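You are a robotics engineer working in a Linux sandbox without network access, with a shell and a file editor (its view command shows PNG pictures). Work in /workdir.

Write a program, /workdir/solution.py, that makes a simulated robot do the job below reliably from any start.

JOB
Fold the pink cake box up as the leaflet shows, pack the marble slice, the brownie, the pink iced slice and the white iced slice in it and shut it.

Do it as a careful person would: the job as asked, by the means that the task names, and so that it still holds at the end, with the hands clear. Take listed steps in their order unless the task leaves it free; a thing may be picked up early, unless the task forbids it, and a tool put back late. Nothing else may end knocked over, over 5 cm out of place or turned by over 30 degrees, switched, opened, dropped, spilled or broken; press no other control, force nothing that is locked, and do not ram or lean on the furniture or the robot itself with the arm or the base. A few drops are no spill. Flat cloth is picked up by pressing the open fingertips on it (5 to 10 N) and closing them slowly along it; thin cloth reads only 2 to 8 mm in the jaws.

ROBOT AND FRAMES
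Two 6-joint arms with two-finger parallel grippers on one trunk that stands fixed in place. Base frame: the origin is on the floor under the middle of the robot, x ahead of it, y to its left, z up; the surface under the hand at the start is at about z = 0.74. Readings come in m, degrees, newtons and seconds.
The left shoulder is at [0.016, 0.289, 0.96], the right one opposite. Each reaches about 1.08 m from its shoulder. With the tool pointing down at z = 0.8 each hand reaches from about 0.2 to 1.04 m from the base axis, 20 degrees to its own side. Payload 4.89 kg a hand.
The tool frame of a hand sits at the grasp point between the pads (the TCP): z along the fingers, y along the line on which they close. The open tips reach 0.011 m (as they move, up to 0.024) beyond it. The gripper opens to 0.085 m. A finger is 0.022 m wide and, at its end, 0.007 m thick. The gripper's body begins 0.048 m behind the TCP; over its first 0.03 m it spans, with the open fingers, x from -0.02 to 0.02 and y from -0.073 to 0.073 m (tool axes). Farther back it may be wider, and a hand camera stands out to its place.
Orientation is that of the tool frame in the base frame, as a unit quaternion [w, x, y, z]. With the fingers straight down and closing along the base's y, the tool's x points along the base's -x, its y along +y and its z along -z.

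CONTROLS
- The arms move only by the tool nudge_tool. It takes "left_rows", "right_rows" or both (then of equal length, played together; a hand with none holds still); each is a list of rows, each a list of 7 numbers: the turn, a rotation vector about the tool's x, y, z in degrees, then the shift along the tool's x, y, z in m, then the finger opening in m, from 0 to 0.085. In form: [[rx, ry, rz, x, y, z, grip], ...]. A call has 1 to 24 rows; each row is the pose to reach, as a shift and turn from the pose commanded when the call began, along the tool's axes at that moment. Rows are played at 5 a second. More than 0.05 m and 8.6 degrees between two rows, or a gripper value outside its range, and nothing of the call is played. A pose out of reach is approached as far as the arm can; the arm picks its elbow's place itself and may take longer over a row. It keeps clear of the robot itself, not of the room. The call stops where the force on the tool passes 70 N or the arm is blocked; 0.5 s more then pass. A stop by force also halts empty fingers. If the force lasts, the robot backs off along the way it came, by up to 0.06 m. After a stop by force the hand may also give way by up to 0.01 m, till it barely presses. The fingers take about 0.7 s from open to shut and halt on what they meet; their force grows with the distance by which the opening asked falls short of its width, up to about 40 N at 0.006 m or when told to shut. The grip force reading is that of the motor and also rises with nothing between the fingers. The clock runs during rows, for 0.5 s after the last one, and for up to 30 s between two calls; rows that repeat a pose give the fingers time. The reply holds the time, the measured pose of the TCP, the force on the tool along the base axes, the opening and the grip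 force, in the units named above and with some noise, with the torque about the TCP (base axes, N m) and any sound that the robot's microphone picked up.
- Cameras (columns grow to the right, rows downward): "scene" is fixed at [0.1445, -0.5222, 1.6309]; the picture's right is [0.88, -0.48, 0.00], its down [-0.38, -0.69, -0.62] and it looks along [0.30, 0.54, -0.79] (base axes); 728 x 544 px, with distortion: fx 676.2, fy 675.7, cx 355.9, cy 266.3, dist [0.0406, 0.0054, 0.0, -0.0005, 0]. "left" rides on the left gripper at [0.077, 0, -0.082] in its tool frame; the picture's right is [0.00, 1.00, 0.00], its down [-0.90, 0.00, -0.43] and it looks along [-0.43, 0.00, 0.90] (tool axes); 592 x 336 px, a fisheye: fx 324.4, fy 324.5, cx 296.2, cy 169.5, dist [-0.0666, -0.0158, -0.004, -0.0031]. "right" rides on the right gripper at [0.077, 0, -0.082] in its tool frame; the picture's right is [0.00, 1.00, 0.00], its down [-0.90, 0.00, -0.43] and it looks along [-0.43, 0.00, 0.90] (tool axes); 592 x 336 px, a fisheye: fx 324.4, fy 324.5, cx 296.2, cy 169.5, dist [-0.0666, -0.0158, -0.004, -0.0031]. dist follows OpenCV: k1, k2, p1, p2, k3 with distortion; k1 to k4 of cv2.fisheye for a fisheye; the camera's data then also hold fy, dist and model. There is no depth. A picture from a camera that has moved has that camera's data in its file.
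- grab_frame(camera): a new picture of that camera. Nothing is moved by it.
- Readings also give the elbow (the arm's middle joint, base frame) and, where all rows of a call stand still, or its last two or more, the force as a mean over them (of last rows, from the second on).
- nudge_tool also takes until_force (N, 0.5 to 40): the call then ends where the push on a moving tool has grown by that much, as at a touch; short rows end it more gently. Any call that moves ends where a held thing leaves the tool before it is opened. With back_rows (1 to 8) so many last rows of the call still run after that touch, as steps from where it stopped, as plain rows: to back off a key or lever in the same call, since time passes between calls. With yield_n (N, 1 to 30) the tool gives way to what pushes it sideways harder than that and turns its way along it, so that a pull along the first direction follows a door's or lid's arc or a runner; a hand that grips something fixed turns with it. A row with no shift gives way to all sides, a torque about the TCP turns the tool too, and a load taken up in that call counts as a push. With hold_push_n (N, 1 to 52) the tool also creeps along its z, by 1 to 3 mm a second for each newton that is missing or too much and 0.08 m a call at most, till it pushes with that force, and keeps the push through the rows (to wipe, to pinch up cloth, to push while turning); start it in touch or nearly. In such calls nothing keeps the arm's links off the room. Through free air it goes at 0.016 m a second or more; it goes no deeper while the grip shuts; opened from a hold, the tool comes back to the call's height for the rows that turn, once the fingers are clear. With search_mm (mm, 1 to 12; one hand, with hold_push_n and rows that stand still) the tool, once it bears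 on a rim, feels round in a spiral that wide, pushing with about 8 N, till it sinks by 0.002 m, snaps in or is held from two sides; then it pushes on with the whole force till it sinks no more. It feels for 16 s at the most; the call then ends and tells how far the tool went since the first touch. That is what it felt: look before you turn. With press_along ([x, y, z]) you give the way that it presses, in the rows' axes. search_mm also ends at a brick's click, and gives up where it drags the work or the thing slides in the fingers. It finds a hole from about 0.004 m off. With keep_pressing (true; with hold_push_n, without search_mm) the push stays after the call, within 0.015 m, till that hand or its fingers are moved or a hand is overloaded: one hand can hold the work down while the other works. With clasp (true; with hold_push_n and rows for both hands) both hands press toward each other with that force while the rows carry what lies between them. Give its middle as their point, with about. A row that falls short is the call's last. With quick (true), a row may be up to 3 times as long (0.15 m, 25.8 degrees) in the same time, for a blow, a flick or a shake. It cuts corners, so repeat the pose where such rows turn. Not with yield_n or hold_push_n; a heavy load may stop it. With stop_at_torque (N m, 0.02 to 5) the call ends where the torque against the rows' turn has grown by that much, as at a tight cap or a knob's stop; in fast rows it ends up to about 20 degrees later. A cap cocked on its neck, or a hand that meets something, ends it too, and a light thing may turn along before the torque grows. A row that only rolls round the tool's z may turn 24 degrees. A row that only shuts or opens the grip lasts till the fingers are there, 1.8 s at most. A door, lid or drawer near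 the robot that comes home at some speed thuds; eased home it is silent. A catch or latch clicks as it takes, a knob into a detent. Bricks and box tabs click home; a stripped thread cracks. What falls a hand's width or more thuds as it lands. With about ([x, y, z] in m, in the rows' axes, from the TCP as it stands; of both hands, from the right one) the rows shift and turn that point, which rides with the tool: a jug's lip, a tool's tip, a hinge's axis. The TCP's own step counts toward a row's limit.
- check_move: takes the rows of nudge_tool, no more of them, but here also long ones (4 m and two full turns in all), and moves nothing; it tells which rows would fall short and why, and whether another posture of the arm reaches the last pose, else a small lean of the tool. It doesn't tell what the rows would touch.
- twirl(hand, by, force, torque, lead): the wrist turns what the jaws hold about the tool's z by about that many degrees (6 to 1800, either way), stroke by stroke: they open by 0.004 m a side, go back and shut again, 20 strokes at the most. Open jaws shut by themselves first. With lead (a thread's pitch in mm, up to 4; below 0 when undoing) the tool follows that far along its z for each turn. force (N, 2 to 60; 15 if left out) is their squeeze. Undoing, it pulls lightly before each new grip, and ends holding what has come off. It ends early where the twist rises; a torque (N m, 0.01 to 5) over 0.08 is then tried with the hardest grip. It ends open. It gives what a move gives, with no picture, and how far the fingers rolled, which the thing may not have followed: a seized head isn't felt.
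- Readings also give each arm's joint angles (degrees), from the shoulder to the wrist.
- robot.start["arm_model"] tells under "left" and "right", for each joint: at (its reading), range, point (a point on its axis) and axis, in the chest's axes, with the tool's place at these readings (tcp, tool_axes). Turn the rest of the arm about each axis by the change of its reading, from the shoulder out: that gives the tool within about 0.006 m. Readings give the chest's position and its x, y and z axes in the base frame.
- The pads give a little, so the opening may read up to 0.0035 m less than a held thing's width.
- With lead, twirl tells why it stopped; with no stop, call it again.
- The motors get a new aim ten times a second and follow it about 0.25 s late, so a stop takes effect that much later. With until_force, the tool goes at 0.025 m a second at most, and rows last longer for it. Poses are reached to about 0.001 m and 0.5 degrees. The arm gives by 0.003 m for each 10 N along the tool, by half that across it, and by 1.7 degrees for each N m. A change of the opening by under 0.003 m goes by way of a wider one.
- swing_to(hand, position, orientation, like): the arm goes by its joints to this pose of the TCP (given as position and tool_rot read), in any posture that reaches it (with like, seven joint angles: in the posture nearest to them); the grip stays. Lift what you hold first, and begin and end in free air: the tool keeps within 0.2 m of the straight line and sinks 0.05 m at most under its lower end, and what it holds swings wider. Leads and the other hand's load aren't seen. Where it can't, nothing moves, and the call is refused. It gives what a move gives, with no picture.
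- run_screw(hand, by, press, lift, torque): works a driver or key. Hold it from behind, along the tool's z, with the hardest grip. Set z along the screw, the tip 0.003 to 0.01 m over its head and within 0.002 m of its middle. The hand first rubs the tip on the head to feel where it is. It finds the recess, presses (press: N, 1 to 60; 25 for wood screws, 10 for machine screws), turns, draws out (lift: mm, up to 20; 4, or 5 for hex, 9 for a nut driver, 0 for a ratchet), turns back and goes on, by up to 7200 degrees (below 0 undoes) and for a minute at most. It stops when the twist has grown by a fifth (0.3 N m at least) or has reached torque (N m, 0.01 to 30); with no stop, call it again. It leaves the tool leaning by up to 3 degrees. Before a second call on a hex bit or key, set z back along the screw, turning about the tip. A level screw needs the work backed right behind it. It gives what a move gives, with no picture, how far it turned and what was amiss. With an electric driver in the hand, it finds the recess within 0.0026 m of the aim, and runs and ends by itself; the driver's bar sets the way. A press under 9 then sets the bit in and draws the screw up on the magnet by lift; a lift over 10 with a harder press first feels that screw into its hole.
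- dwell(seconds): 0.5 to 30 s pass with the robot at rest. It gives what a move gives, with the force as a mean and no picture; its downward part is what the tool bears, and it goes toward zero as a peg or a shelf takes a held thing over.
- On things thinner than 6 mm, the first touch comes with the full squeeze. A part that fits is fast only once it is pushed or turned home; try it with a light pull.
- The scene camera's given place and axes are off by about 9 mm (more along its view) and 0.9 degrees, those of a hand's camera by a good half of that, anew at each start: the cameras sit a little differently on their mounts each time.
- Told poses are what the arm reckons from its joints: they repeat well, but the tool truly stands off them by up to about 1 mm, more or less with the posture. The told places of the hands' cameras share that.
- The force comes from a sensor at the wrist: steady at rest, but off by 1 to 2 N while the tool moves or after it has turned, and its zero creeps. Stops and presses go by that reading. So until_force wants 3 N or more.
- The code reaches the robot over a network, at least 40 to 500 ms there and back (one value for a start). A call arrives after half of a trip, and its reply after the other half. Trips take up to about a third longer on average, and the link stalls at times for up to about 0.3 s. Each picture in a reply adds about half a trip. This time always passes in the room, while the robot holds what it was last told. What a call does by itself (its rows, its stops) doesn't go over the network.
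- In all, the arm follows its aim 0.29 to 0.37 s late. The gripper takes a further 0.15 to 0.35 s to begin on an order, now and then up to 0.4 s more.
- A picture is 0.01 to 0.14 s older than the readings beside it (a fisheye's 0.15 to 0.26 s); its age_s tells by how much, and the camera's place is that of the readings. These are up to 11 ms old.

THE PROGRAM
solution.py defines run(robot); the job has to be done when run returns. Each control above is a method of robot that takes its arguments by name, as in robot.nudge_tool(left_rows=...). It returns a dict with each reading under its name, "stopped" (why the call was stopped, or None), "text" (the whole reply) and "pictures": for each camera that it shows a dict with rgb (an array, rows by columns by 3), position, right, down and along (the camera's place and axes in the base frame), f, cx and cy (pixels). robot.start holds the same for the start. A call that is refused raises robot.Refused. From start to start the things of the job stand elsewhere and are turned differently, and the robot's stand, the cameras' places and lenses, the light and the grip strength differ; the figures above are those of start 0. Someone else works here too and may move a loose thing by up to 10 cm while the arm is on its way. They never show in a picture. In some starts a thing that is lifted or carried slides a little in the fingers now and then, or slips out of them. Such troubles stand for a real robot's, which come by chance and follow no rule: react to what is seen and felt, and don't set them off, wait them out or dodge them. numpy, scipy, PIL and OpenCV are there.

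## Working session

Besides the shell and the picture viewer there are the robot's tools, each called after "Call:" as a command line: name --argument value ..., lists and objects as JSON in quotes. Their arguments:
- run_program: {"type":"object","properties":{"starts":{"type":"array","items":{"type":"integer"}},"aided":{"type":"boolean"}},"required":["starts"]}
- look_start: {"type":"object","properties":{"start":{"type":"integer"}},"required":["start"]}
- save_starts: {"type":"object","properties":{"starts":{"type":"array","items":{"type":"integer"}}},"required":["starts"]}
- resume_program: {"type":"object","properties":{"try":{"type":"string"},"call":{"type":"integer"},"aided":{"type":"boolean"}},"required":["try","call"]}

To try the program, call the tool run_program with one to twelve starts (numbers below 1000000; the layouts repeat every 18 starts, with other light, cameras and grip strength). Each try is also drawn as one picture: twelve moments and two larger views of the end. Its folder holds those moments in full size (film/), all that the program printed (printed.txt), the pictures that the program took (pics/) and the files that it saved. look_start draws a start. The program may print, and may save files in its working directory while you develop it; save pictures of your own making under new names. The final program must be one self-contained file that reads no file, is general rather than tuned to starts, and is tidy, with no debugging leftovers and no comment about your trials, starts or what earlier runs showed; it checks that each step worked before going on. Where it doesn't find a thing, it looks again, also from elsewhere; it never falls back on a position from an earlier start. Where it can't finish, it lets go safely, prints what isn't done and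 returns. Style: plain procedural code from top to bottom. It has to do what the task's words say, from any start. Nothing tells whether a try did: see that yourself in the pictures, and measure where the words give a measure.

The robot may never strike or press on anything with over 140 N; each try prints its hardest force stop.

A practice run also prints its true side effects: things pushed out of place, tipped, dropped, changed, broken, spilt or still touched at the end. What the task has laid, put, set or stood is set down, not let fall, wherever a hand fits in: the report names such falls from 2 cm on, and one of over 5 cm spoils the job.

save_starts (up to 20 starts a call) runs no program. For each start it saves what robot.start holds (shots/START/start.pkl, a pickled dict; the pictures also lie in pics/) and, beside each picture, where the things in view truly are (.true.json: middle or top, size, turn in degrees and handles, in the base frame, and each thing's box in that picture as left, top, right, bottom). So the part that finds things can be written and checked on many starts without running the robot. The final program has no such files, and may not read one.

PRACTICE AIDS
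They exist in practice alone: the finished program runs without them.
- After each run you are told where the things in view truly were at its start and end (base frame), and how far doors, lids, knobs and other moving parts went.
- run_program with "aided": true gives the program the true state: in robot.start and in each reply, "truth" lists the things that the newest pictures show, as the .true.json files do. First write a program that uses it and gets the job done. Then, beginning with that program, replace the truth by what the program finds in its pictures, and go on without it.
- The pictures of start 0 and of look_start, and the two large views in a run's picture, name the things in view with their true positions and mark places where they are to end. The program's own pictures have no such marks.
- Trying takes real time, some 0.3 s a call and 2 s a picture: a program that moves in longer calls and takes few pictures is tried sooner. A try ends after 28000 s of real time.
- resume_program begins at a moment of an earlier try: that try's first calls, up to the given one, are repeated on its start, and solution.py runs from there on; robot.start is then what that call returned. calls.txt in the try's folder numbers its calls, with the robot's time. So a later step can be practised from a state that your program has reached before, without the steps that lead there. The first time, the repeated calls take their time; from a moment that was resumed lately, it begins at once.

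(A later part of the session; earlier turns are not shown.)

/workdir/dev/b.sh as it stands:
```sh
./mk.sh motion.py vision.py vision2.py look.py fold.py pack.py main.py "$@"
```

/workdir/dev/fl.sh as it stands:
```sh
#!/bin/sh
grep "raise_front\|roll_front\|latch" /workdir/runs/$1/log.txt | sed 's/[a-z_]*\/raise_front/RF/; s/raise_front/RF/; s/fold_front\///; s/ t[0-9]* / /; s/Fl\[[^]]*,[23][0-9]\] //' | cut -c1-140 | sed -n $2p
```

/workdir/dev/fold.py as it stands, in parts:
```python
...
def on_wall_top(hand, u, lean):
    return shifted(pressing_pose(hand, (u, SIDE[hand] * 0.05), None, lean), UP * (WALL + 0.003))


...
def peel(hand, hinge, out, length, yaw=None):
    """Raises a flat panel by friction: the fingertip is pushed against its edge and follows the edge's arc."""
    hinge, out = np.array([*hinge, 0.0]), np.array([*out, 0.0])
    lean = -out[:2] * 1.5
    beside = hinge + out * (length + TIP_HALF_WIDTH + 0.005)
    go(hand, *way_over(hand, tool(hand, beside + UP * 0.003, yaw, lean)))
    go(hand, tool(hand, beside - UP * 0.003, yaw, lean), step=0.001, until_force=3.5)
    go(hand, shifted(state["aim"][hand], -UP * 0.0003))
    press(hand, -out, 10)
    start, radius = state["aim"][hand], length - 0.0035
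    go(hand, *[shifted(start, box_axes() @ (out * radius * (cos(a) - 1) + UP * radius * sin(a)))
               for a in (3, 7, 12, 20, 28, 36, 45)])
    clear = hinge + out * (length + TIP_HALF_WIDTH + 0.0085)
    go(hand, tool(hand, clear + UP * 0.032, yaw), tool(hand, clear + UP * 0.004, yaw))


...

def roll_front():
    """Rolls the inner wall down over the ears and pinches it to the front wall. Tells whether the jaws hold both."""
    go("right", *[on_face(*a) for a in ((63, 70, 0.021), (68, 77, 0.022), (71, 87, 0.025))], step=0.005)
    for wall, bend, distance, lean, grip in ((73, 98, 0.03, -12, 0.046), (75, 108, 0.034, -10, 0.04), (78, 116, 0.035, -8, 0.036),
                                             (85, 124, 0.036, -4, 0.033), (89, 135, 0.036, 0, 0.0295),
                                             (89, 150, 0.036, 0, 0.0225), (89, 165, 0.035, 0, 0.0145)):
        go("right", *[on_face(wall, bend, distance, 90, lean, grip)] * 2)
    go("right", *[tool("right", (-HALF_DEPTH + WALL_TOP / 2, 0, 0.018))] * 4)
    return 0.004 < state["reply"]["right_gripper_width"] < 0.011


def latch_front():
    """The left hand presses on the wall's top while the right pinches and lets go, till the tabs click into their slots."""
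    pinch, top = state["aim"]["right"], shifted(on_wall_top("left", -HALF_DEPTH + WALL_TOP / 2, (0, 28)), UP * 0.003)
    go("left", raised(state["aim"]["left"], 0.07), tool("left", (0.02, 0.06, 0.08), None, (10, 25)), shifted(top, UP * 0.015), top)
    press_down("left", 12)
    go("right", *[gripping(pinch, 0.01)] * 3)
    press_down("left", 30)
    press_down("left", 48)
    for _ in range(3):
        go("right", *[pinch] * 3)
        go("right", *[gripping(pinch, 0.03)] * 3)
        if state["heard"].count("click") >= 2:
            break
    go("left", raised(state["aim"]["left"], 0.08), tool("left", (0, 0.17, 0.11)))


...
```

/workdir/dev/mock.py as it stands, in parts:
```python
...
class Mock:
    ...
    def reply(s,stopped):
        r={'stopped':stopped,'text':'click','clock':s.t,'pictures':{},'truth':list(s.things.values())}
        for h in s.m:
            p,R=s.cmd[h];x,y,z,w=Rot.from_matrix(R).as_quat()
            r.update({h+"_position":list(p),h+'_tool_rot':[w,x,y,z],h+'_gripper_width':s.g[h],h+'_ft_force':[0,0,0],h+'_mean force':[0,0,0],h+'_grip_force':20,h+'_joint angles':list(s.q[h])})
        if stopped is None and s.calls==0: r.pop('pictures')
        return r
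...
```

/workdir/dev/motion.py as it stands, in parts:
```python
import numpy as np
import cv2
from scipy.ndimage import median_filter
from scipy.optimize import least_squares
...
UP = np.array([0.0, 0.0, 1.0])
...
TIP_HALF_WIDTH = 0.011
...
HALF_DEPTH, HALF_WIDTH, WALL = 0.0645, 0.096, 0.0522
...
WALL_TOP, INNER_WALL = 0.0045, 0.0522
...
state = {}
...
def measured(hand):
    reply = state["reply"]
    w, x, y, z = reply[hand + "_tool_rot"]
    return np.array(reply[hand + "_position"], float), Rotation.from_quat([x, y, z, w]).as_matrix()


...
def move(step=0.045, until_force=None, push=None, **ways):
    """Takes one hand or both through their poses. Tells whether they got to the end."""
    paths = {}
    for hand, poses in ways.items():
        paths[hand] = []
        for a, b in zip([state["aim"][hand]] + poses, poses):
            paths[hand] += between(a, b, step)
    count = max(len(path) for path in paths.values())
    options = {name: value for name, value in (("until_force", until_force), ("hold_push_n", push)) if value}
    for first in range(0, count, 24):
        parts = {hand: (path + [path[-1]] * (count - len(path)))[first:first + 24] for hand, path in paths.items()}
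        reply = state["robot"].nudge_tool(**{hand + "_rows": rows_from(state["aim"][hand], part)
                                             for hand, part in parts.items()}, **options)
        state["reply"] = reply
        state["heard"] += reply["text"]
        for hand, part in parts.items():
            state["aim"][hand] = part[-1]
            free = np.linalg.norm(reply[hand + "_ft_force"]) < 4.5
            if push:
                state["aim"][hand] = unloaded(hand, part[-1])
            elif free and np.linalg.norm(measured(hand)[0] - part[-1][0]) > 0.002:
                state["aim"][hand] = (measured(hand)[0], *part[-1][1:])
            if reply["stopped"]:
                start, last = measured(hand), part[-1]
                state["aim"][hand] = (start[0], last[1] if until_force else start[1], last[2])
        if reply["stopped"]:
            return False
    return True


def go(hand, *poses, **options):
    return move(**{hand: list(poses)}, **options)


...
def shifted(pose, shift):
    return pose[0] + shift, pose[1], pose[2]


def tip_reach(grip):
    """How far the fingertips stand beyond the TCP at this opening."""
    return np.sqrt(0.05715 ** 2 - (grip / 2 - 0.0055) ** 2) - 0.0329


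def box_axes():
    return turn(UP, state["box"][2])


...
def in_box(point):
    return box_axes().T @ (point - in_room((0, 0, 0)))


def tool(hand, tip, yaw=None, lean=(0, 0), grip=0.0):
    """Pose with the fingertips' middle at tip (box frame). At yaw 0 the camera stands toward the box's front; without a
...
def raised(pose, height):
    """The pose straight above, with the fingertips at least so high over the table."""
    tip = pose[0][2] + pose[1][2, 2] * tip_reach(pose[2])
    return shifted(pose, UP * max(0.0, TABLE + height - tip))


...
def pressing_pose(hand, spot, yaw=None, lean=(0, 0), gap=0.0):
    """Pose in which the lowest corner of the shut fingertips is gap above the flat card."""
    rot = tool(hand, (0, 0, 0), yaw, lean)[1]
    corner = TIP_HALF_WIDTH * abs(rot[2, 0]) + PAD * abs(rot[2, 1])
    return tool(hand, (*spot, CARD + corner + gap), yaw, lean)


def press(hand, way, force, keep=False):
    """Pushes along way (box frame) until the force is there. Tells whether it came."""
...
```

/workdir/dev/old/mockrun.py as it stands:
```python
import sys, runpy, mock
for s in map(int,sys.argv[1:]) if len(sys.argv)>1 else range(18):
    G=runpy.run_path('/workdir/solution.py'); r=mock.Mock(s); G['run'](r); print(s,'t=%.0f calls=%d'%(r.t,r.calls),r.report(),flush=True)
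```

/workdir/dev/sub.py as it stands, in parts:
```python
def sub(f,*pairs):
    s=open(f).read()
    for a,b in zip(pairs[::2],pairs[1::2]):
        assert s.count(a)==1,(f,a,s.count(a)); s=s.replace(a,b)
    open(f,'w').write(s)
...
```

```bash
cd /workdir/dev; cat look.py; cat vision.py; cat vision2.py
```

```text
def picture(hand):
    return view_of(hand, state["robot"].grab_frame(camera=hand)["pictures"][hand])


def look_from(**ways):
    """Takes the hands along their ways, lets them settle and gives their cameras' views."""
    move(**ways)
    wait(0.5)
    return [picture(hand) for hand in ways]


def watching(hand, aside=0.0):
    """Pose from which the hand's camera sees the whole box."""
    return tool(hand, (0.05, SIDE[hand] * (0.1 + aside), 0.25), None, (0, SIDE[hand] * (11 + 100 * aside)), OPEN)


def match_box(views, unsure=(), turns=(0,)):
    """Brings the model up to date, both from where it was and from a wide search, and keeps the better. The panels
    named as unsure may stand at any angle. Tells whether the box was made out."""
    loose = {name: 4.0 for name, angle in state["bend"].items() if angle > 5 and name not in state["fixed"]}
    loose.update(dict.fromkeys(unsure, 30.0))
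    box, bend, fits = state["box"], dict(state["bend"]), []
    for wide in (False, True):
        state["box"], state["bend"] = box, dict(bend)
        if wide:
            search_box(views, dict.fromkeys(unsure, 30.0), turns)
        fits.append((fit_box(views, loose), state["box"], state["bend"]))
    agreeing, found_box, found_bend = max(fits, key=lambda fit: fit[0])
    seen = agreeing > 45 * len(views)
    found_box[2] = (found_box[2] + 180) % 360 - 180
    state["box"], state["bend"] = (found_box, found_bend) if seen else (box, bend)
    return seen


def inspect(expected=None):
    """Both hands rise and look at the box. expected: the angles that the last step should have given its panels."""
    state["bend"].update(expected or {})
    for aside in (0.0, 0.1, 0.05):
        views = look_from(**{hand: way_over(hand, watching(hand, aside), 0.2) for hand in HANDS})
        if match_box(views, expected or (), (0,) if aside == 0 else (0, -40, 40)):
            return
    raise Trouble("the box is out of sight")


def box_stayed(hand):
    """Looks with a watching hand whether the box is still where it was."""
    before, bend = state["box"], dict(state["bend"])
    state["fixed"], fixed = set(PANELS), state["fixed"]
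    seen = match_box([picture(hand)])
    stayed = seen and np.linalg.norm((state["box"] - before) / (0.004, 0.004, 2.5)) < 1
    state.update(bend=bend, fixed=fixed, box=before if stayed else state["box"])
    return stayed


def find_blank():
    for x, y in ((0.5, 0.24), (0.45, 0.08), (0.55, 0.38), (0.62, 0.15)):
        views = look_from(left=[room_pose("left", x, y, 0.3)], right=[room_pose("right", 0.45, -0.26, 0.28)])
        state["box"] = np.array([x - 0.06, y - 0.06, 0.0])
        if match_box(views[:1], turns=range(0, 360, 40)):
            return
    raise Trouble("the blank was not found")


def calibrate():
    """Learns how the hand cameras sit on their mounts, from views of the flat blank with the hands turned three ways."""
    views = []
    for u, height, yaw in ((0.0, 0.17, 0), (-0.05, 0.2, 90), (0.11, 0.17, 140), (0.18, 0.2, 90), (0.05, 0.27, 90)):
        x, y, _ = in_room((u, 0, 0))
        views += look_from(**{hand: [room_pose(hand, x, y + SIDE[hand] * 0.11, height, -SIDE[hand] * yaw)] for hand in HANDS})
    match_box(views)
    if fit_box(views, {}, True) < 60 * len(views):
        raise Trouble("the blank's outline was not made out")
    return views


def panel(parent, hinge, out, corners):
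    """A panel of the flat blank: what it hangs on, a point and the axis of its crease, and points along its outline."""
    corners = np.array([(*corner, 0.0) for corner in corners + corners[:1]])
    outline, along = [], []
    for a, b in zip(corners, corners[1:]):
        count = int(np.linalg.norm(b - a) / 0.005) + 1
        outline += [a + (b - a) * k / count for k in range(count)]
        along += [k > 0 for k in range(count)]
    return dict(parent=parent, hinge=np.array([*hinge, 0.0]), axis=np.cross([*out, 0.0], UP), outline=np.array(outline),
                along=np.array(along))


def strip(parent, near, far, half_width, far_half_width=None):
    far_half_width = far_half_width or half_width
    return panel(parent, (near, 0), (np.sign(far - near), 0),
                 [(near, half_width), (far, far_half_width), (far, -far_half_width), (near, -half_width)])


def blank():
    top = -HALF_DEPTH - WALL
    inner = [(top - WALL_TOP, 0.0935), (-0.1732, 0.0912), (-0.1732, 0.071), (-0.1753, 0.068), (-0.1753, 0.037), (-0.1732, 0.034)]
    panels = {"base": strip(None, -HALF_DEPTH, HALF_DEPTH, HALF_WIDTH),
              "front wall": strip("base", -HALF_DEPTH, top, HALF_WIDTH),
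              "wall top": strip("front wall", top, top - WALL_TOP, LID_HALF_WIDTH),
              "inner wall": panel("wall top", (top - WALL_TOP, 0), (-1, 0), inner + [(u, -v) for u, v in inner[::-1]]),
              "back wall": strip("base", HALF_DEPTH, LID_HINGE, HALF_WIDTH),
              "lid": strip("back wall", LID_HINGE, FLAP_HINGE, LID_HALF_WIDTH),
              "flap": strip("lid", FLAP_HINGE, FLAP_HINGE + FLAP, 0.088, 0.0765)}
    side = [(-EAR_HINGE, HALF_WIDTH), (-EAR_HINGE, HALF_WIDTH + WALL), (EAR_HINGE, HALF_WIDTH + WALL), (EAR_HINGE, HALF_WIDTH)]
    wing = [(0.1225, LID_HALF_WIDTH), (0.124, 0.1015), (0.128, 0.108), (0.1345, 0.1152), (0.141, 0.1207), (0.1535, 0.1287),
            (0.1725, 0.1377), (0.2165, 0.1377), (0.2335, LID_HALF_WIDTH)]
    for hand, s in SIDE.items():
        panels[hand + " side"] = panel("base", (0, s * HALF_WIDTH), (0, s), [(u, s * v) for u, v in side])
        panels[hand + " wing"] = panel("lid", (0, s * LID_HALF_WIDTH), (0, s), [(u, s * v) for u, v in wing])
        for name, end in END.items():
            tip = EAR_HINGE + EAR[name]
            ear = [(EAR_HINGE, 0.098), (tip, 0.098), (tip, 0.137), (tip - 0.0205, 0.1469), (EAR_HINGE, 0.1469)]
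            panels[f"{hand} {name} ear"] = panel(hand + " side", (end * EAR_HINGE, 0), (end, 0), [(end * u, s * v) for u, v in ear])
    return panels


PANELS = blank()
SPLITS = np.cumsum([len(part["outline"]) for part in PANELS.values()])[:-1]
ALONG = np.concatenate([part["along"] for part in PANELS.values()])
CREASED = np.concatenate([np.any([np.abs(np.cross(part["outline"] - other["hinge"], other["axis"])[:, 2]) < 1e-6
                                  for other in PANELS.values() if other is part or other["parent"] == name], axis=0)
                          for name, part in PANELS.items()])


def outlines(box, bend):
    """The panels' outlines in the base frame, on both faces of the card."""
    frames, points = {None: (turn(UP, box[2]), np.array([box[0], box[1], TABLE + CARD / 2]))}, []
    for name, part in PANELS.items():
        (rot, shift), fold = frames[part["parent"]], turn(part["axis"], bend[name])
        rot, shift = frames[name] = rot @ fold, shift + rot @ (part["hinge"] - fold @ part["hinge"])
        points.append(part["outline"] @ rot.T + shift + np.multiply.outer([[-CARD / 2], [CARD / 2]], rot[:, 2]))
    return np.concatenate(points, axis=1)


def view_of(hand, picture):
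    view = dict(picture, hand=hand, sway=np.zeros(6), axes=np.array([picture["right"], picture["down"], picture["along"]]))
    smooth = cv2.GaussianBlur(picture["rgb"].astype(np.float32), (0, 0), 0.8)
    view["pink"] = np.log(smooth + 4) @ PINKNESS
    view["light"] = smooth[..., 1] / np.percentile(smooth[..., 1], 85)
    view["vote"] = np.where(view["pink"] > PINK, 1.0 * (view["light"] > 0.15), -1.0 * (view["light"] > 0.45)).astype(np.float32)
    return view


def project(view, points):
    """Pixels of points (base frame) in a hand camera's fisheye picture."""
    mount = state["mount"][view["hand"]] + view["sway"]
    seen = (points - view["position"]) @ (cv2.Rodrigues(mount[3:])[0] @ view["axes"]).T + mount[:3]
    off = np.hypot(seen[..., 0], seen[..., 1]) + 1e-9
    angle = np.arctan2(off, seen[..., 2])
    near = np.minimum(angle, 1.2)
    radius = near * np.polyval([*view["dist"][::-1], 1], near ** 2) + angle - near
    return seen[..., :2] * (radius / off)[..., None] * (view["f"], view["fy"]) + (view["cx"], view["cy"])


def sample(image, pixels):
    pixels = pixels.astype(np.float32)
    return cv2.remap(image, pixels[..., 0], pixels[..., 1], cv2.INTER_LINEAR)


def shadow(view, pixels):
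    """The part of the picture that the outlines cover."""
    mask = np.zeros(view["pink"].shape, np.uint8)
    for face in pixels:
        for polygon in np.split(np.round(face * 8).astype(np.int32), SPLITS):
            cv2.fillPoly(mask, [polygon], 1, shift=3)
    return mask


def climb(score, start, steps, rounds=5):
    """Pattern search for the best score."""
    best, value = np.array(start, float), score(start)
    for moves in (np.diag(steps) / 2 ** k for k in range(rounds)):
        for _ in range(8):
            before = value
            for step in (*moves, *-moves):
                tried = score(best + step)
                if tried > value:
                    best, value = best + step, tried
            if value == before:
                break
    return best, value


def find_edges(view, points, reach):
    """Looks across the box's expected outline for the step from pink to the table. Gives the points that have one, the
    face of each (cut edges are not pink, so there it is the nearer face), the outward normals and the pixels found."""
    pixels = project(view, points)
    mask = shadow(view, pixels)
    normal = (np.roll(pixels[0], -1, axis=0) - np.roll(pixels[0], 1, axis=0))[:, ::-1] * (1, -1)
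    normal[SPLITS - 1], normal[-1] = normal[SPLITS - 2], normal[-2]
    normal /= np.linalg.norm(normal, axis=1, keepdims=True) + 1e-9
    covered = sample(mask, pixels.mean(axis=0)[:, None] + normal[:, None] * np.array([-5, -3, 3, 5])[:, None])
    normal[covered[:, 2] > 0] *= -1
    index = np.flatnonzero(ALONG & (covered[:, 0] == covered[:, 1]) & (covered[:, 2] == covered[:, 3]) & (covered[:, 1] != covered[:, 2]))
    if not len(index):
        return index, index, normal[index], normal[index]
    face = np.where(CREASED, (pixels * normal).sum(axis=2).argmax(axis=0),
                    np.linalg.norm(points - view["position"], axis=2).argmin(axis=0))[index]
    normal, start = normal[index], pixels[face, index]
    offsets = np.arange(-reach - 3, reach + 3.1, 0.5)
    lines = start[:, None] + normal[:, None] * offsets[:, None]
    pink, light, rows = sample(view["pink"], lines), sample(view["light"], lines), np.arange(len(index))
    at = (pink[:, 4:-8] + pink[:, 2:-10] - pink[:, 8:-4] - pink[:, 10:-2]).argmax(axis=1) + 6
    window = pink[rows[:, None], at[:, None] + np.arange(-6, 7)]
    inner, outer = window[:, :2].mean(axis=1), window[:, -2:].mean(axis=1)
    share = np.clip((window - outer[:, None]) / (inner - outer + 1e-6)[:, None], 0, 1)
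    found = start + normal * (offsets[at] + (share.sum(axis=1) - 6.5) / 2)[:, None]
    good = (inner - outer > 0.2) & (outer < PINK) & (light[rows, at + 6] > 0.4) & (light[rows, at - 6] > 0.15)
    return index[good], face[good], normal[good], found[good]


def fit_box(views, loose, learn=False):
    """Fits the box's place and the loose panels' angles to the pink outline. loose gives for each panel how far its
    angle may be from what is expected. With learn the cameras' mounts are fitted too, and each view may sway a little
    by itself. Tells how many points of the outline agree."""
    cameras = [*state["mount"].values(), *[view["sway"] for view in views]] if learn else []
    start = np.concatenate([state["box"], [state["bend"][name] for name in loose], *cameras])
    play = np.repeat([0.003, 0.004] * len(HANDS) + [0.0005, 0.0012] * len(views), 3)
    doubt = np.array([0.05, 0.05, 20, *loose.values(), *play])[:len(start)]

    def posed(off):
        values = start + off * doubt
        state["box"] = values[:3]
        state["bend"].update(zip(loose, values[3:]))
        for camera, value in zip(cameras, values[3 + len(loose):].reshape(-1, 6)):
            camera[:] = value
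        return outlines(state["box"], state["bend"])

    def misfit(off):
        points = posed(off)
        return np.concatenate([((project(view, points[face, index]) - found) * normal).sum(axis=1)
                               for view, (index, face, normal, found) in zip(views, edges)] + [off * 0.7])

    off = np.zeros(len(start))
    for reach in (14, 7, 4, 3):
        edges = [find_edges(view, posed(off), reach) for view in views]
        off = least_squares(misfit, off, loss="cauchy", f_scale=reach / 5, diff_step=1e-4, max_nfev=12).x
    return int((np.abs(misfit(off)[:-len(off)]) < 1.2).sum())


def search_box(views, loose, turns):
    """Moves the model until it covers the most pink and the least table."""
    def score(values):
        points = outlines(values[:3], {**state["bend"], **dict(zip(loose, values[3:]))})[1:]
        off = (values[3:] - expected) / list(loose.values())
        return sum((view["vote"] * shadow(view, project(view, points))).sum() for view in views) - 8 * off @ off

    expected = np.array([state["bend"][name] for name in loose])
    starts = [np.concatenate([state["box"] + (0, 0, degrees), expected]) for degrees in turns]
    best = max((climb(score, start, [0.024, 0.024, 12, *loose.values()]) for start in starts), key=lambda found: found[1])[0]
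    state["box"] = best[:3]
    state["bend"].update(zip(loose, best[3:]))


def from_above(view, corner, size, height, step):
    """The picture's log colours, laid out on a level plane: rows along y, columns along x. NaN where it shows nothing."""
    x, y = np.meshgrid(*(np.arange(low, low + length, step) for low, length in zip(corner, size)))
    pixels = project(view, np.stack([x, y, np.full_like(x, height)], axis=-1))
    light = np.log(sample(view["rgb"].astype(np.float32), pixels) + 4)
    light[(pixels < 1).any(axis=-1) | (pixels > np.array(view["pink"].shape[::-1]) - 2).any(axis=-1)] = np.nan
    return light


def likeness_to(name, light):
    """How much each place looks like this slice (0 to 1), and how yellow it is."""
    def above(value, low, high):
        return np.clip((value - low) / (high - low), 0, 1)

    light = cv2.GaussianBlur(light, (0, 0), 0.8)
    around = cv2.resize(median_filter(light[::6, ::6], (19, 19, 1)), light.shape[1::-1])
    red, green, blue = np.moveaxis(light - around, -1, 0)
    dark = np.percentile(light[..., 0], 65) - light[..., 0]
    pink, yellow = light @ PINKNESS, green - blue
    likeness = {"marble slice": above(red - blue, 0.12, 0.4),
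                "brownie": above(dark, 0.35, 0.7) * above(-cv2.GaussianBlur(np.maximum(pink, yellow), (0, 0), 2), -0.42, -0.32),
                "pink iced slice": above(pink, 0.46, 0.57) * above(red, -0.3, -0.1),
                "white iced slice": above(blue, 0.08, 0.28) * above(-pink, -0.3, -0.17)}[name].astype(np.float32)
    return cv2.morphologyEx(likeness, cv2.MORPH_OPEN, cv2.getStructuringElement(cv2.MORPH_ELLIPSE, (15, 15))), yellow


def find_slice(view, name, near, reach, floor):
    """Place and turn (x, y, degrees of its length) of a slice that lies on floor within reach of near, or None."""
    step, corner = 0.001, np.asarray(near[:2]) - reach - 0.06
    light = from_above(view, corner, [2 * reach + 0.12] * 2, floor + SLICE_HEIGHT, step)
    unseen = np.isnan(light[..., 0])
    if unseen.all():
        return None
    light[unseen] = np.median(light[~unseen], axis=0)
    likeness, yellow = likeness_to(name, light)
    half = np.array([SLICE_LENGTH, SLICE_WIDTH]) / 2 / step
    grid = np.stack(np.meshgrid(np.linspace(-1, 1, 13), np.linspace(-1, 1, 13)), axis=-1)
    rim, normals = np.stack([grid[0], grid[-1], grid[:, 0], grid[:, -1]]), np.array([(0, -1), (0, 1), (-1, 0), (1, 0)])
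    below_camera = (np.array(view["position"][:2]) - corner) / step
    slant = (0.003 if "iced" in name else SLICE_HEIGHT) / (view["position"][2] - floor)

    def sides(pose, margins):
        """Mean likeness along each side, so far outside it. A side that faces the camera shows its flank too."""
        rot, flank = turn(UP, pose[2])[:2, :2].T, (below_camera - pose[:2]) * slant
        points = np.concatenate([rim * (half + margin) for margin in margins], axis=1) @ rot
        return sample(likeness, pose[:2] + points + flank * (normals @ rot @ flank > 0)[:, None, None]).mean(axis=1)

    def score(pose):
        return sides(pose, (-12, -8, -4, -2, -1)).mean() - sides(pose, (1, 2, 4)).mean()

    blobs = cv2.GaussianBlur(likeness, (0, 0), 11) - cv2.GaussianBlur(likeness, (0, 0), 24)
    blobs[np.hypot(*np.indices(blobs.shape) - (len(blobs) - 1) / 2) > reach / step] = -1
    best, found = 0.0, None
    for _ in range(6 if reach > 0.05 else 2):
        column, row = cv2.minMaxLoc(blobs)[3]
        cv2.circle(blobs, (column, row), 40, -1, -1)
        pose, value = max((climb(score, (column, row, degrees), (4, 4, 16), 6) for degrees in (0, 60, 120)), key=lambda fit: fit[1])
        tone = sample(yellow, pose[:2] + (grid * half * 0.7) @ turn(UP, pose[2])[:2, :2].T).mean()
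        contrast = sides(pose, (-14, -11, -8, -4)).mean() - np.minimum(sides(pose, (3, 5)), sides(pose, (14,))).max()
        if contrast > 0.65 and contrast + value > best and (tone > 0.25) == (name == "marble slice"):
            best, found = contrast + value, np.array([*corner + pose[:2] * step, pose[2]])
    return found


def find_leaflet(view, y):
    """How far ahead the table is clear along this line: the x of the leaflet's foot, or None."""
    step, first = 0.002, state["box"][0] + 0.25
    light = from_above(view, (first, y - 0.12), (0.3, 0.24), TABLE, step)
    pink = cv2.dilate(np.nan_to_num(light @ PINKNESS), np.ones((5, 7))) > PINK
    lines = cv2.morphologyEx(np.nan_to_num(light[..., 1]), cv2.MORPH_BLACKHAT, np.ones((1, 9))) > 0.13
    share = cv2.dilate((lines & ~pink).astype(np.float32), np.ones((1, 5))).mean(axis=0)
    return first + step * (np.argmax(share > 0.25) + 2) if share.max() > 0.25 else None
```

```bash
cd /workdir; ls runs | tail -20; cd dev; echo ---040_1; ./fl.sh 040_start1 1,50
```

```text
037_start4
037_start5
037_start6
037_start7
037_start8
037_start9
038_start0
038_start9
039_start0
039_start7
039_start9
040_start1
040_start10
040_start2
040_start5
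041_start2
042_start2
043_start2
044_start2
045_start2
---040_1
112 RF/peel R[-189.8,-0.3,2.8] g0.0 |
113 RF/peel STOP(stopped in row 4 (right hand) R[-190.2,-0.1,0.8] g0.0 |
114 RF/peel R[-189.9,0.2,0.6] g0.0 |
115 RF/peel R[-183.0,-0.0,0.7] g0.0 Fr[-9,0,4] |
116 RF/peel R[-167.4,-0.1,37.2] g0.0 Fr[-6,0,3] | box=[0,0,1]/0/t0 fw=-0 iw=30 wt=16
117 RF/peel R[-191.1,0.3,4.8] g0.0 | fw=0 iw=10 wt=2
118 RF R[-190.9,-28.0,2.9] g50.0 |
119 RF R[-124.9,-28.1,65.4] g49.7 | fw=21 iw=56 wt=17
120 RF R[-97.7,-26.9,76.0] g50.0 | fw=43 iw=67 wt=16
121 RF R[-79.7,0.5,66.2] g49.7 | fw=55 iw=85 lfe=82 ls=82 rfe=83 rs=82 wt=15
122 roll_front R[-57.7,0.4,55.9] g50.0 | fw=72 iw=88 lfe=97 rfe=96
123 roll_front R[-53.4,0.3,44.5] g44.0 | fw=76 iw=101 lfe=91 ls=89 rfe=91 rs=89 wt=14
124 roll_front R[-49.9,0.0,37.1] g37.3 | fw=86 iw=110 lfe=89 ls=88 rfe=89 rs=88 wt=13
125 roll_front R[-51.4,-0.3,31.0] g30.5 | fw=88 iw=123 ls=89 rs=89
126 roll_front R[-54.3,0.2,24.9] g22.7 | fw=90 iw=136 lfe=90 rfe=90
127 roll_front R[-57.9,-0.2,19.9] g13.5 Fr[4,-2,1] | fw=91 iw=135 ls=90 rs=90 wt=31
128 roll_front R[-61.5,-0.2,17.6] g5.9/39N Fr[6,-1,0] | iw=127 wt=52
129 latch_front L[-62.0,50.3,61.7] g0.0 | box=[-2,1,1]/0/t0 bw=-0 iw=126 wt=53
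130 latch_front R[-63.1,0.3,17.1] g10.5 | box=[-4,1,1]/0/t0 fw=90 iw=125 wt=47
131 latch_front/press_down L[-61.3,50.5,60.2] g0.0 Fl[-3,0,12] | bw=0 iw=119 ls=88 rs=88 wt=54
132 latch_front/press_down L[-60.6,50.3,58.3] g0.0 | iw=100 ls=89 rs=89 wt=75
133 latch_front/press_down L[-60.1,50.3,58.0] g0.0 Fl[-7,-2,50] | fw=91 wt=74
134 latch_front Fl[3,0,47] R[-65.2,0.5,16.3] g6.5/38N Fr[-6,0,-1] | box=[-3,2,2]/1/t1 bw=-1 fw=90 iw=98 wt=83
135 latch_front Fl[-1,1,49] R[-65.0,0.8,17.3] g30.5 <heard: click,click> | box=[-4,2,3]/1/t2 bw=-2 iw=83 ls=90 rs=90 wt=97
136 latch_front L[-3.4,172.5,100.4] g0.0 | box=[-8,2,1]/1/t0 bw=-0 iw=84 wt=96
```

```bash
cd /workdir/dev; echo ---044_2; ./fl.sh 044_start2 1,50; echo ---045_2; ./fl.sh 045_start2 1,32
```

```text
---044_2
113 RF/peel R[-189.2,0.7,2.7] g0.0 | box=[2,1,1]/0/t0
114 RF/peel STOP(stopped in row 5 (right hand) R[-189.5,0.4,0.0] g0.0 |
115 RF/peel R[-189.4,0.4,0.2] g0.0 |
116 RF/peel R[-181.4,0.1,-0.2] g0.0 Fr[-8,0,4] |
117 RF/peel R[-165.0,0.4,36.2] g0.0 Fr[-6,0,2] | box=[3,1,1]/0/t0 fw=-0 iw=32 wt=16
118 RF/peel R[-190.7,0.8,4.9] g0.0 | fw=0 iw=11 wt=2
119 RF R[-192.7,-28.4,2.1] g49.9 |
120 RF R[-184.1,-28.9,1.4] g49.9 |
121 RF R[-181.3,-29.0,8.1] g50.5 |
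122 RF R[-178.0,-28.8,17.5] g50.5 Fr[-5,-1,1] | fw=-0 iw=18 wt=6
123 RF R[-171.5,-28.8,28.3] g50.5 Fr[-5,0,1] | iw=27 wt=12
124 RF R[-158.7,-28.4,39.4] g50.5 Fr[-4,0,2] | iw=42 wt=16
125 RF R[-145.2,-28.5,46.7] g50.5 | fw=2 iw=56
126 RF R[-132.9,-29.2,48.9] g50.5 | fw=6 iw=67 wt=15
127 RF R[-140.5,-29.1,33.6] g50.5 | fw=5 iw=56 wt=11
128 RF R[-139.2,-29.2,25.2] g50.5 | fw=6 iw=51 wt=10
129 RF R[-133.5,-29.3,38.4] g50.5 | fw=17 iw=50
130 RF R[-125.6,-29.2,48.0] g49.9 | fw=25 iw=52 wt=11
131 RF R[-116.9,-29.3,57.2] g49.9 | fw=34
132 RF R[-117.8,-26.4,62.5] g49.9 | fw=43 iw=53 ls=83 rs=83 wt=10
133 RF R[-115.3,-16.4,63.9] g49.9 | fw=50 iw=56 lfe=81 ls=82 rfe=81 rs=82 wt=11
134 RF R[-104.9,-0.8,63.9] g49.9 | box=[3,0,1]/0/t0 fw=57 iw=60 lfe=82 ls=81 rfe=83 rs=81 wt=13
135 RF R[-91.6,-0.3,65.1] g49.9 | fw=68 lfe=85 ls=80 rfe=85 rs=80
136 roll_front R[-80.2,-0.6,61.9] g50.5 Fr[-1,0,3] | fw=76 iw=65 lfe=86 ls=79 rfe=87 wt=14
137 roll_front R[-71.7,-0.6,57.9] g50.5 Fr[-1,-1,3] | fw=83 iw=69 lfe=89 rfe=89 wt=15
138 roll_front R[-62.8,-0.6,54.4] g50.5 Fr[0,0,4] | fw=91 lfe=101 ls=81 rfe=100 rs=81 wt=14
139 roll_front R[-50.5,-0.4,47.6] g46.7 Fr[1,-3,7] | iw=86 lfe=92 ls=83 rfe=98 rs=84 wt=13
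140 roll_front R[-48.2,-0.3,39.6] g39.7 Fr[2,-1,7] | fw=90 iw=106 lfe=90 ls=84 rfe=90 wt=14
141 roll_front R[-49.2,0.1,35.2] g31.9/5N Fr[2,-2,11] | box=[3,1,1]/0/t0 iw=113 ls=85 rs=85 wt=23
142 roll_front R[-52.4,0.0,33.2] g25.2/10N Fr[2,-4,20] | iw=117 ls=86 rs=86 wt=33
143 roll_front STOP(stopped in row 2 (right hand) R[-54.7,0.3,23.3] g18.3 Fr[3,0,0] | ls=87 rs=87 wt=41
144 roll_front R[-59.7,0.7,21.5] g6.1/31N Fr[10,-1,6] | fw=91 iw=126 ls=88 rs=88 wt=53
145 latch_front L[-62.3,50.3,61.3] g0.0 Fr[1,-2,7] | box=[0,1,1]/0/t0 bw=-0 iw=125 wt=54
146 latch_front Fl[-2,0,3] R[-62.4,0.6,21.8] g10.4 | box=[0,0,1]/0/t0 bw=0 fw=90 iw=123 wt=51
147 latch_front/press_down L[-62.3,50.5,60.6] g0.0 Fl[-3,-1,12] | fw=91 iw=120 wt=56
148 latch_front/press_down L[-61.5,50.5,59.4] g0.0 | iw=104 ls=89 rs=89 wt=73
149 latch_front/press_down L[-61.5,50.5,59.2] g0.0 Fl[-10,-1,50] |
150 latch_front Fl[-10,-1,50] R[-62.1,0.6,19.6] g8.4/30N Fr[3,-1,11] |
151 latch_front Fl[-6,-1,46] R[-62.3,1.0,20.3] g29.6 <heard: click,click> | iw=90 wt=90
152 latch_front L[-2.3,172.0,106.8] g0.0 | box=[-1,1,1]/0/t0 fw=90 wt=89
---045_2
113 RF/peel R[-189.3,0.1,2.4] g0.0 | box=[2,1,1]/0/t0
114 RF/peel STOP(row 5 : the force on the tool changed by as much a) R[-189.9,0.3,0.1] g0.0 |
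115 RF/peel R[-188.9,0.0,-0.1] g0.0 |
116 RF/peel R[-181.6,0.2,-0.2] g0.0 Fr[-6,1,4] |
117 RF/peel R[-181.0,0.6,-0.1] g0.0 Fr[-12,0,4] |
118 RF/peel R[-164.3,0.4,37.1] g0.0 Fr[-7,0,4] | box=[3,1,1]/0/t0 fw=-0 iw=33 wt=15
119 RF/peel R[-190.9,-0.8,4.9] g0.0 | fw=0 iw=12 wt=1
120 RF R[-192.3,-27.4,1.8] g49.6 |
121 RF R[-132.6,-28.0,49.7] g49.9 | fw=6 iw=68 wt=14
122 RF R[-139.0,-28.2,25.0] g49.9 | fw=5 iw=54 wt=8
123 RF R[-117.1,-27.7,57.2] g49.9 | fw=34 iw=53 wt=10
124 RF R[-111.9,0.0,62.8] g49.6 | fw=52 iw=61 lfe=81 ls=82 rfe=81 rs=82 wt=11
125 roll_front R[-84.4,0.5,59.6] g49.9 Fr[-1,-1,3] | fw=71 iw=73 lfe=85 ls=80 rfe=85 rs=80 wt=13
126 roll_front R[-73.5,0.5,56.6] g46.7 Fr[0,0,3] | fw=79 iw=78 lfe=90 rfe=89
127 roll_front R[-63.4,0.5,53.0] g40.0 Fr[0,-1,6] | fw=85 iw=84 lfe=98 ls=83 rfe=97 rs=83
128 roll_front R[-56.8,0.5,50.1] g36.8 Fr[2,-1,7] | fw=90 iw=88 lfe=104 ls=86 rfe=104 rs=86
129 roll_front R[-52.2,0.7,39.8] g32.8 | iw=111 lfe=90 rfe=90
130 roll_front R[-51.2,1.0,32.8] g29.9 Fr[1,0,3] | iw=122
131 roll_front R[-52.1,0.9,27.5] g22.9 Fr[5,1,5] | iw=123 wt=23
132 roll_front R[-55.8,0.9,22.0] g13.6/5N Fr[4,0,2] | iw=126 ls=87 rs=87 wt=39
133 roll_front STOP(row 3 : the held thing left the tool; the commande) R[-59.8,0.7,19.8] g6.1/31N | fw=91 iw=127 ls=88 rs=88 wt=52
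134 latch_front L[-62.4,50.5,61.5] g0.0 | box=[5,1,2]/0/t1 bw=-1 iw=126 wt=53
135 latch_front/press_down L[-62.0,50.6,58.3] g0.0 Fl[-4,-1,12] | box=[5,0,1]/0/t0 bw=-0 wt=54
136 latch_front Fl[-4,-1,11] R[-58.3,0.3,20.8] g10.4 | bw=0 iw=123
137 latch_front/press_down L[-62.0,51.1,53.3] g0.0 | box=[6,-3,1]/-3/t0 iw=121 wt=59
138 latch_front/press_down L[-61.7,51.2,51.6] g0.0 Fl[-12,2,46] Fr[4,-1,0] | iw=100 ls=89 rs=89 wt=81
139 latch_front Fl[-13,0,49] R[-56.9,0.1,21.4] g7.2/31N Fr[9,-1,0] | box=[6,-3,2]/-3/t1 bw=-1 fw=90
140 latch_front Fl[-9,0,46] R[-55.6,0.2,21.9] g30.4 | box=[6,-3,1]/-3/t0 bw=0 fw=91 iw=99 wt=80
141 latch_front Fl[-16,0,49] R[-57.5,1.2,20.4] g7.2/31N Fr[15,1,0] | box=[6,-3,2]/-4/t1 bw=-1 fw=90 wt=81
142 latch_front Fl[-11,0,47] R[-57.6,1.3,21.2] g30.4 | box=[6,-3,1]/-4/t0 bw=0 fw=91 iw=97 wt=82
143 latch_front Fl[-16,1,50] R[-58.5,0.6,19.7] g7.5/31N Fr[16,2,0] | box=[4,-4,2]/-5/t1 bw=-1 fw=90 iw=99
144 latch_front Fl[-11,0,47] R[-58.0,0.8,20.9] g30.4 | box=[5,-4,1]/-4/t0 bw=0 fw=91 iw=97
```

View /workdir/start0/pics/000_scene.png

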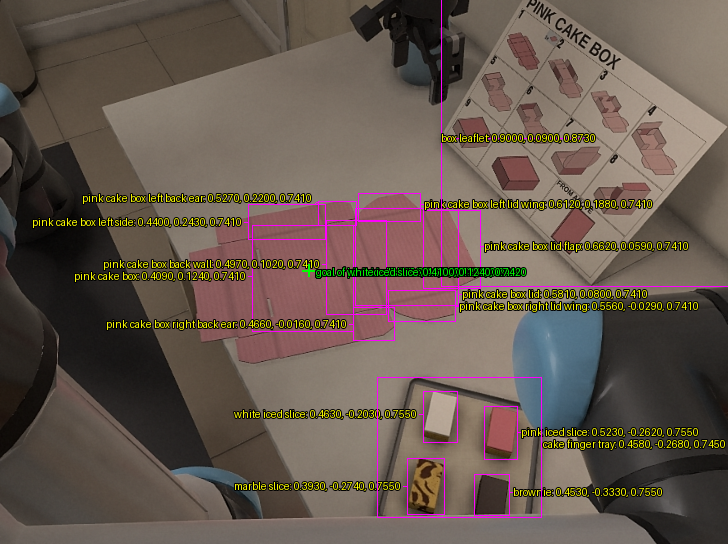

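```bash
cd /workdir/runs; for r in 040_start1 040_start2 040_start5 040_start10; do echo == $r; grep -n "peel" $r/log.txt | grep "F[lr]\[" | grep -v "STOP" | awk '{print}' | sed 's/^[0-9]*://; s/ t[0-9]* / /; s/F[lr]\[[^]]*,[23][0-9]\] //' | cut -c1-110 | grep -v ",[23][0-9]\.[0-9]\] g" | head -12; grep -o "^[0-9]* .*box=[^ ]*" $r/log.txt | awk '{print $1, $NF}' | tr '\n' ' ' | cut -c1-900; echo; done
```

```text
== 040_start1
44 crease/peel L[0.7,164.7,3.9] g0.0 Fl[3,0,4] |
46 crease/peel L[0.6,165.0,0.4] g0.0 |
47 crease/peel L[0.6,159.0,0.2] g0.0 Fl[0,7,2] |
49 crease/peel L[0.2,166.7,4.9] g0.0 | ls=17
62 crease/peel R[-0.1,-164.7,3.4] g0.0 Fr[1,4,2] |
64 crease/peel R[-0.5,-164.4,0.7] g0.0 |
65 crease/peel R[-0.5,-158.7,0.6] g0.0 Fr[-1,-8,4] | box=[-1,0,1]/0/t0
67 crease/peel R[-0.5,-165.9,5.1] g0.0 | rs=18
112 raise_front/peel R[-189.8,-0.3,2.8] g0.0 |
114 raise_front/peel R[-189.9,0.2,0.6] g0.0 |
115 raise_front/peel R[-183.0,-0.0,0.7] g0.0 Fr[-9,0,4] |
117 raise_front/peel R[-191.1,0.3,4.8] g0.0 | fw=0 iw=10 wt=2
1 box=[379,143,1]/-6/t0 30 box=[-4,1,1]/0/t0 31 box=[-3,1,1]/0/t0 65 box=[-1,0,1]/0/t0 85 box=[-1,1,1]/0/t0 86 box=[0,1,1]/0/t0 87 box=[-1,0,1]/0/t0 96 box=[0,0,1]/0/t0 116 box=[0,0,1]/0/t0 129 box=[-2,1,1]/0/t0 130 box=[-4,1,1]/0/t0 134 box=[-3,2,2]/1/t1 135 box=[-4,2,3]/1/t2 136 box=[-8,2,1]/1/t0 148 box=[0,0,1]/-0/t0 188 box=[0,-1,1]/-0/t0 200 box=[1,0,1]/-0/t0 202 box=[0,0,1]/-0/t0 203 box=[1,0,1]/-0/t0 205 box=[0,1,1]/-0/t0 306 box=[0,-65,1]/-0/t0 333 box=[1,1,1]/0/t0 

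== 040_start2
44 crease/peel L[-1.3,163.5,1.8] g0.0 |
46 crease/peel L[-1.0,163.0,0.1] g0.0 |
47 crease/peel L[-0.9,159.2,0.1] g0.0 Fl[-1,11,2] |
49 crease/peel L[-0.2,166.6,4.0] g0.0 | ls=17
62 crease/peel R[-0.3,-163.8,3.1] g0.0 |
64 crease/peel R[-0.1,-164.0,-0.2] g0.0 |
65 crease/peel R[0.2,-158.5,0.0] g0.0 Fr[0,-11,3] |
67 crease/peel R[-0.2,-166.6,4.0] g0.0 | rs=18
112 raise_front/peel R[-189.2,0.2,2.6] g0.0 |
114 raise_front/peel R[-188.9,0.2,-0.3] g0.0 |
115 raise_front/peel R[-181.7,0.2,0.0] g0.0 Fr[-8,0,4] |
117 raise_front/peel R[-190.8,0.0,5.1] g0.0 | fw=0 iw=9 wt=3
1 box=[513,165,1]/0/t0 30 box=[0,5,1]/0/t0 31 box=[0,4,1]/0/t0 45 box=[2,1,1]/-0/t0 53 box=[2,0,1]/-0/t0 66 box=[1,1,1]/0/t0 69 box=[2,1,1]/0/t0 86 box=[2,1,1]/0/t0 87 box=[1,1,1]/0/t0 94 box=[1,0,1]/-0/t0 103 box=[1,1,1]/-0/t0 113 box=[2,1,1]/0/t0 116 box=[3,1,1]/0/t0 138 box=[1,0,1]/0/t0 141 box=[2,0,1]/0/t0 163 box=[2,0,1]/0/t0 172 box=[3,0,1]/0/t0 190 box=[3,0,1]/0/t0 199 box=[3,-1,1]/0/t0 200 box=[3,0,1]/0/t0 

== 040_start5
51 crease/peel L[-1.2,164.3,0.1] g0.0 Fl[-5,-2,-2] |
53 crease/peel L[-0.7,163.8,-0.2] g0.0 |
54 crease/peel L[-0.9,159.0,-0.2] g0.0 Fl[-1,7,3] |
56 crease/peel L[0.1,166.6,4.5] g0.0 | box=[-1,1,1]/0/t0 ls=18
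69 crease/peel R[0.6,-164.2,3.4] g0.0 Fr[-1,1,-3] |
71 crease/peel R[1.0,-164.0,0.4] g0.0 |
72 crease/peel R[0.8,-158.9,0.5] g0.0 Fr[-1,-9,5] | box=[0,-1,1]/0/t0
74 crease/peel R[0.1,-165.4,4.9] g0.0 | rs=19
119 raise_front/peel R[-189.3,-0.9,2.5] g0.0 |
121 raise_front/peel R[-189.6,-0.6,0.6] g0.0 |
122 raise_front/peel R[-181.1,-1.1,0.4] g0.0 Fr[-7,0,3] | box=[1,0,1]/0/t0 fw=-0
124 raise_front/peel R[-190.7,-0.1,4.4] g0.0 | fw=0 iw=11 wt=1
1 box=[349,169,1]/7/t0 29 box=[0,0,1]/-0/t0 30 box=[-81,-2,1]/0/t0 31 box=[-82,-2,1]/0/t0 36 box=[0,0,1]/-1/t0 37 box=[-4,0,1]/0/t0 38 box=[-3,0,1]/0/t0 52 box=[-1,1,1]/0/t0 55 box=[-1,0,1]/0/t0 56 box=[-1,1,1]/0/t0 60 box=[-1,0,1]/0/t0 72 box=[0,-1,1]/0/t0 73 box=[0,0,1]/0/t0 87 box=[-1,1,1]/0/t0 89 box=[0,1,1]/0/t0 120 box=[0,0,1]/0/t0 122 box=[1,0,1]/0/t0 123 box=[2,0,1]/0/t0 138 box=[1,0,1]/0/t0 147 box=[0,0,1]/0/t0 171 box=[0,0,1]/0/t0 197 box=[1,0,1]/0/t0 

== 040_start10
44 crease/peel L[-0.2,163.9,2.6] g0.0 |
46 crease/peel L[-0.0,163.8,0.4] g0.0 |
47 crease/peel L[-0.8,158.5,0.4] g0.0 Fl[-1,8,2] |
49 crease/peel L[0.7,166.0,4.8] g0.0 | ls=17
62 crease/peel R[-0.1,-163.8,2.8] g0.0 | box=[1,-1,1]/0/t0
64 crease/peel R[-0.1,-164.1,0.8] g0.0 |
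65 crease/peel R[-0.2,-159.7,0.3] g0.0 Fr[-1,-9,4] | box=[1,-1,1]/-1/t0
67 crease/peel R[-0.2,-166.0,4.8] g0.0 | rs=19
112 raise_front/peel R[-188.4,-0.2,2.9] g0.0 |
114 raise_front/peel R[-188.6,0.5,0.2] g0.0 |
115 raise_front/peel R[-181.9,0.3,0.5] g0.0 Fr[-8,-1,3] |
117 raise_front/peel R[-191.7,0.2,4.5] g0.0 | fw=0 iw=9 wt=3
1 box=[462,215,1]/15/t0 30 box=[-5,0,1]/2/t0 31 box=[-5,-1,1]/2/t0 42 box=[1,-1,1]/0/t0 52 box=[2,-1,1]/0/t0 53 box=[1,-1,1]/0/t0 62 box=[1,-1,1]/0/t0 65 box=[1,-1,1]/-1/t0 66 box=[1,0,1]/-1/t0 80 box=[1,-1,1]/-1/t0 84 box=[1,-1,1]/0/t0 87 box=[1,-1,1]/-1/t0 113 box=[1,-2,1]/-1/t0 116 box=[2,-2,1]/-1/t0 143 box=[2,-2,1]/-0/t0 172 box=[3,-2,1]/-0/t0 187 box=[1,-2,1]/1/t0 188 box=[6,-8,1]/5/t0 197 box=[5,-8,1]/5/t0 198 box=[5,-8,1]/6/t0 200 box=[4,-7,1]/6/t0 
```

```bash
cd /workdir/dev; cat sub.py; cat mockrun.py; grep -n "def \|clear" mock.py | head -40; grep -h "STOP" ../runs/045_start2/log.txt | head -3; grep -h -o "stopped[^\"]*left the tool[^\"]*" -r ../runs/045_start2/*.txt | head -2
```

```text
def sub(f,*pairs):
    s=open(f).read()
    for a,b in zip(pairs[::2],pairs[1::2]):
        assert s.count(a)==1,(f,a,s.count(a)); s=s.replace(a,b)
    open(f,'w').write(s)
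def cut(f,a,b,new):
    s=open(f).read(); i=s.index(a); j=s.index(b,i) if b else len(s); open(f,'w').write(s[:i]+new+s[j:])
import sys, mock, numpy as np
for s in map(int,sys.argv[1:]) if len(sys.argv)>1 else range(18):
    G={}; exec(open('/workdir/solution.py').read(),G); r=mock.Mock(s); G['MOCK']=True; st=G['state']; T=r.things
    b=T['pink cake box']; first=[1]
    import pickle,os
    f=f'/workdir/runs/037_start{s}/survey.pkl'
    if os.path.exists(f): T.update(pickle.load(open(f,'rb'))[2])
    foot={2:0.852,7:0.872,9:0.87}.get(s,b['centre'][0]+0.39)
    T.setdefault('box leaflet',{'centre':[foot+0.0965,b['centre'][1]+0.03,0.87],'yaw':-90})
    def match(views,unsure=(),turns=(0,)):
        if first: st['box']=np.array([*b['centre'][:2],b['yaw']+90]); first.clear()
        return True
    def fs(view,name,near,reach,floor):
        if floor<0.743: return np.array([*near[:2],0])
        t=T.get(name) or {'centre':[b['centre'][0]+0.05,b['centre'][1]-0.33],'yaw':20}
        return np.array([*t['centre'][:2],t['yaw']+90])
    G.update(picture=lambda h:None,match_box=match,fit_box=lambda *a:9999,find_slice=fs,find_leaflet=lambda v,y:T['box leaflet']['centre'][0]-0.0965,holds_slice=lambda:True)
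    rf=G['roll_front']; G['roll_front']=lambda:(rf(),st.update(heard='click click'),True)[-1]
    G['run'](r); print(s,'t=%.0f calls=%d'%(r.t,r.calls),st['box'].round(3),r.report({'arms':15,'self':20,'table':15,'stand':20,'joint':5,'sing':15,'leaflet':15,'reach':-1,'box':5}).replace('[fold_front/latch_front: arms 2 (link-1-0.005/knob)] [latch_front/press_down: arms 3 (knob/knob)]','').replace('[shut_box/shut_lid: arms 11 (link-1-0.005/link10.005)]',''),flush=True)
1:"""Offline stand-in for the robot: follows the rows by inverse kinematics and records clearances."""
5:def fk(m,q):
16:def ik(m,q,p,R):
26:def capsules(m,q,g):
47:def spheres(C):
55:    def __init__(s,start):
64:    def reply(s,stopped):
71:    def rec(s,k,v,info):
74:    def check(s):
96:    def nudge_tool(s,left_rows=None,right_rows=None,until_force=None,quick=False,**k):
113:    def dwell(s,seconds): s.calls+=1;s.t+=seconds+0.9;return s.reply(None)
114:    def grab_frame(s,camera): s.t+=0.4;return {'pictures':{camera:None},'truth':list(s.things.values())}
115:    def report(s,lim={'arms':25,'self':25,'table':15,'stand':20,'joint':5,'sing':15,'leaflet':20,'reach':-1,'box':5}):
114 raise_front/peel t193 STOP(row 5 : the force on the tool changed by as much a) Fl[-6,0,31] R[-189.9,0.3,0.1] g0.0 |
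133 fold_front/roll_front t227 STOP(row 3 : the held thing left the tool; the commande) Fl[0,-1,32] R[-59.8,0.7,19.8] g6.1/31N | fw=91 iw=127 ls=88 rs=88 wt=52
```

```bash
cd /workdir/dev; python3 - <<'E'
from sub import *
sub('motion.py','import numpy as np\nimport cv2\n','import re\n\nimport cv2\nimport numpy as np\n',
'''        if reply["stopped"]:
            return False
    return True
''','''        if reply["stopped"] and "left the tool" in reply["stopped"] and not until_force:
            row = first + int(re.search(r"row (\\d+)", reply["stopped"])[1])
            return move(step, None, push, **{hand: path[min(row, len(path)) - 1:] for hand, path in paths.items()})
        if reply["stopped"]:
            return False
    return True
''')
sub('fold.py','''    press(hand, -out, 10)
    start, radius''','''    press(hand, -out, 10)
    felt = (in_box(measured(hand)[0] + measured(hand)[1][:, 2] * tip_reach(0)) - hinge) @ out - length - TIP_HALF_WIDTH + 0.0005
    state["box"] = state["box"] + box_axes() @ out * np.clip(felt, -0.004, 0.004)
    start, radius''',
'''    pinch, top = state["aim"]["right"], shifted(on_wall_top("left", -HALF_DEPTH + WALL_TOP / 2, (0, 28)), UP * 0.003)
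    go("left", raised(state["aim"]["left"], 0.07), tool("left", (0.02, 0.06, 0.08), None, (10, 25)), shifted(top, UP * 0.015), top)
''','''    pinch, top = pinching_front(), shifted(pressing_pose("left", (-HALF_DEPTH + 0.003, 0.06), 0, (0, 26)), UP * (WALL + 0.006))
    go("left", raised(state["aim"]["left"], 0.07), tool("left", (0.01, 0.07, 0.08), -45, (8, 25)), shifted(top, UP * 0.015), top)
''',
'''    go("right", *[tool("right", (-HALF_DEPTH + WALL_TOP / 2, 0, 0.018))] * 4)
''','''    go("right", *[pinching_front()] * 4)
''',
'''def roll_front():''','''def pinching_front():
    return tool("right", (-HALF_DEPTH + WALL_TOP / 2, 0, 0.018))


def roll_front():''')
E
./b.sh dbg.py; python3 mockrun.py 0 2 5 7 9 10 | cut -c1-600
```

```text
0 t=514 calls=230 [0.47 0.14 0.  ] [fold_front/latch_front: arms -16 (link-10.005/knob)] [latch_front/press_down: arms -16 (link-10.005/knob)] 
2 t=513 calls=230 [0.518 0.14  0.   ] [fold_front/latch_front: arms -16 (link-10.005/knob)] [latch_front/press_down: arms -16 (link-10.005/knob)] 
5 t=510 calls=230 [0.43  0.183 0.   ] [fold_front/latch_front: arms -16 (link-10.005/knob)] [latch_front/press_down: arms -16 (link-10.005/knob)] 
7 t=514 calls=230 [0.538 0.14  0.   ] [fold_front/latch_front: arms -16 (link-10.005/knob)] [latch_front/press_down: arms -16 (link-10.005/knob)] 
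9 t=515 calls=230 [0.536 0.23  0.   ] [fold_front/latch_front: arms -16 (link-10.005/knob)] [latch_front/press_down: arms -16 (link-10.005/knob)] 
10 t=515 calls=230 [0.53  0.212 0.   ] [fold_front/latch_front: arms -16 (link-10.005/knob)] [latch_front/press_down: arms -16 (link-10.005/knob)] 
```

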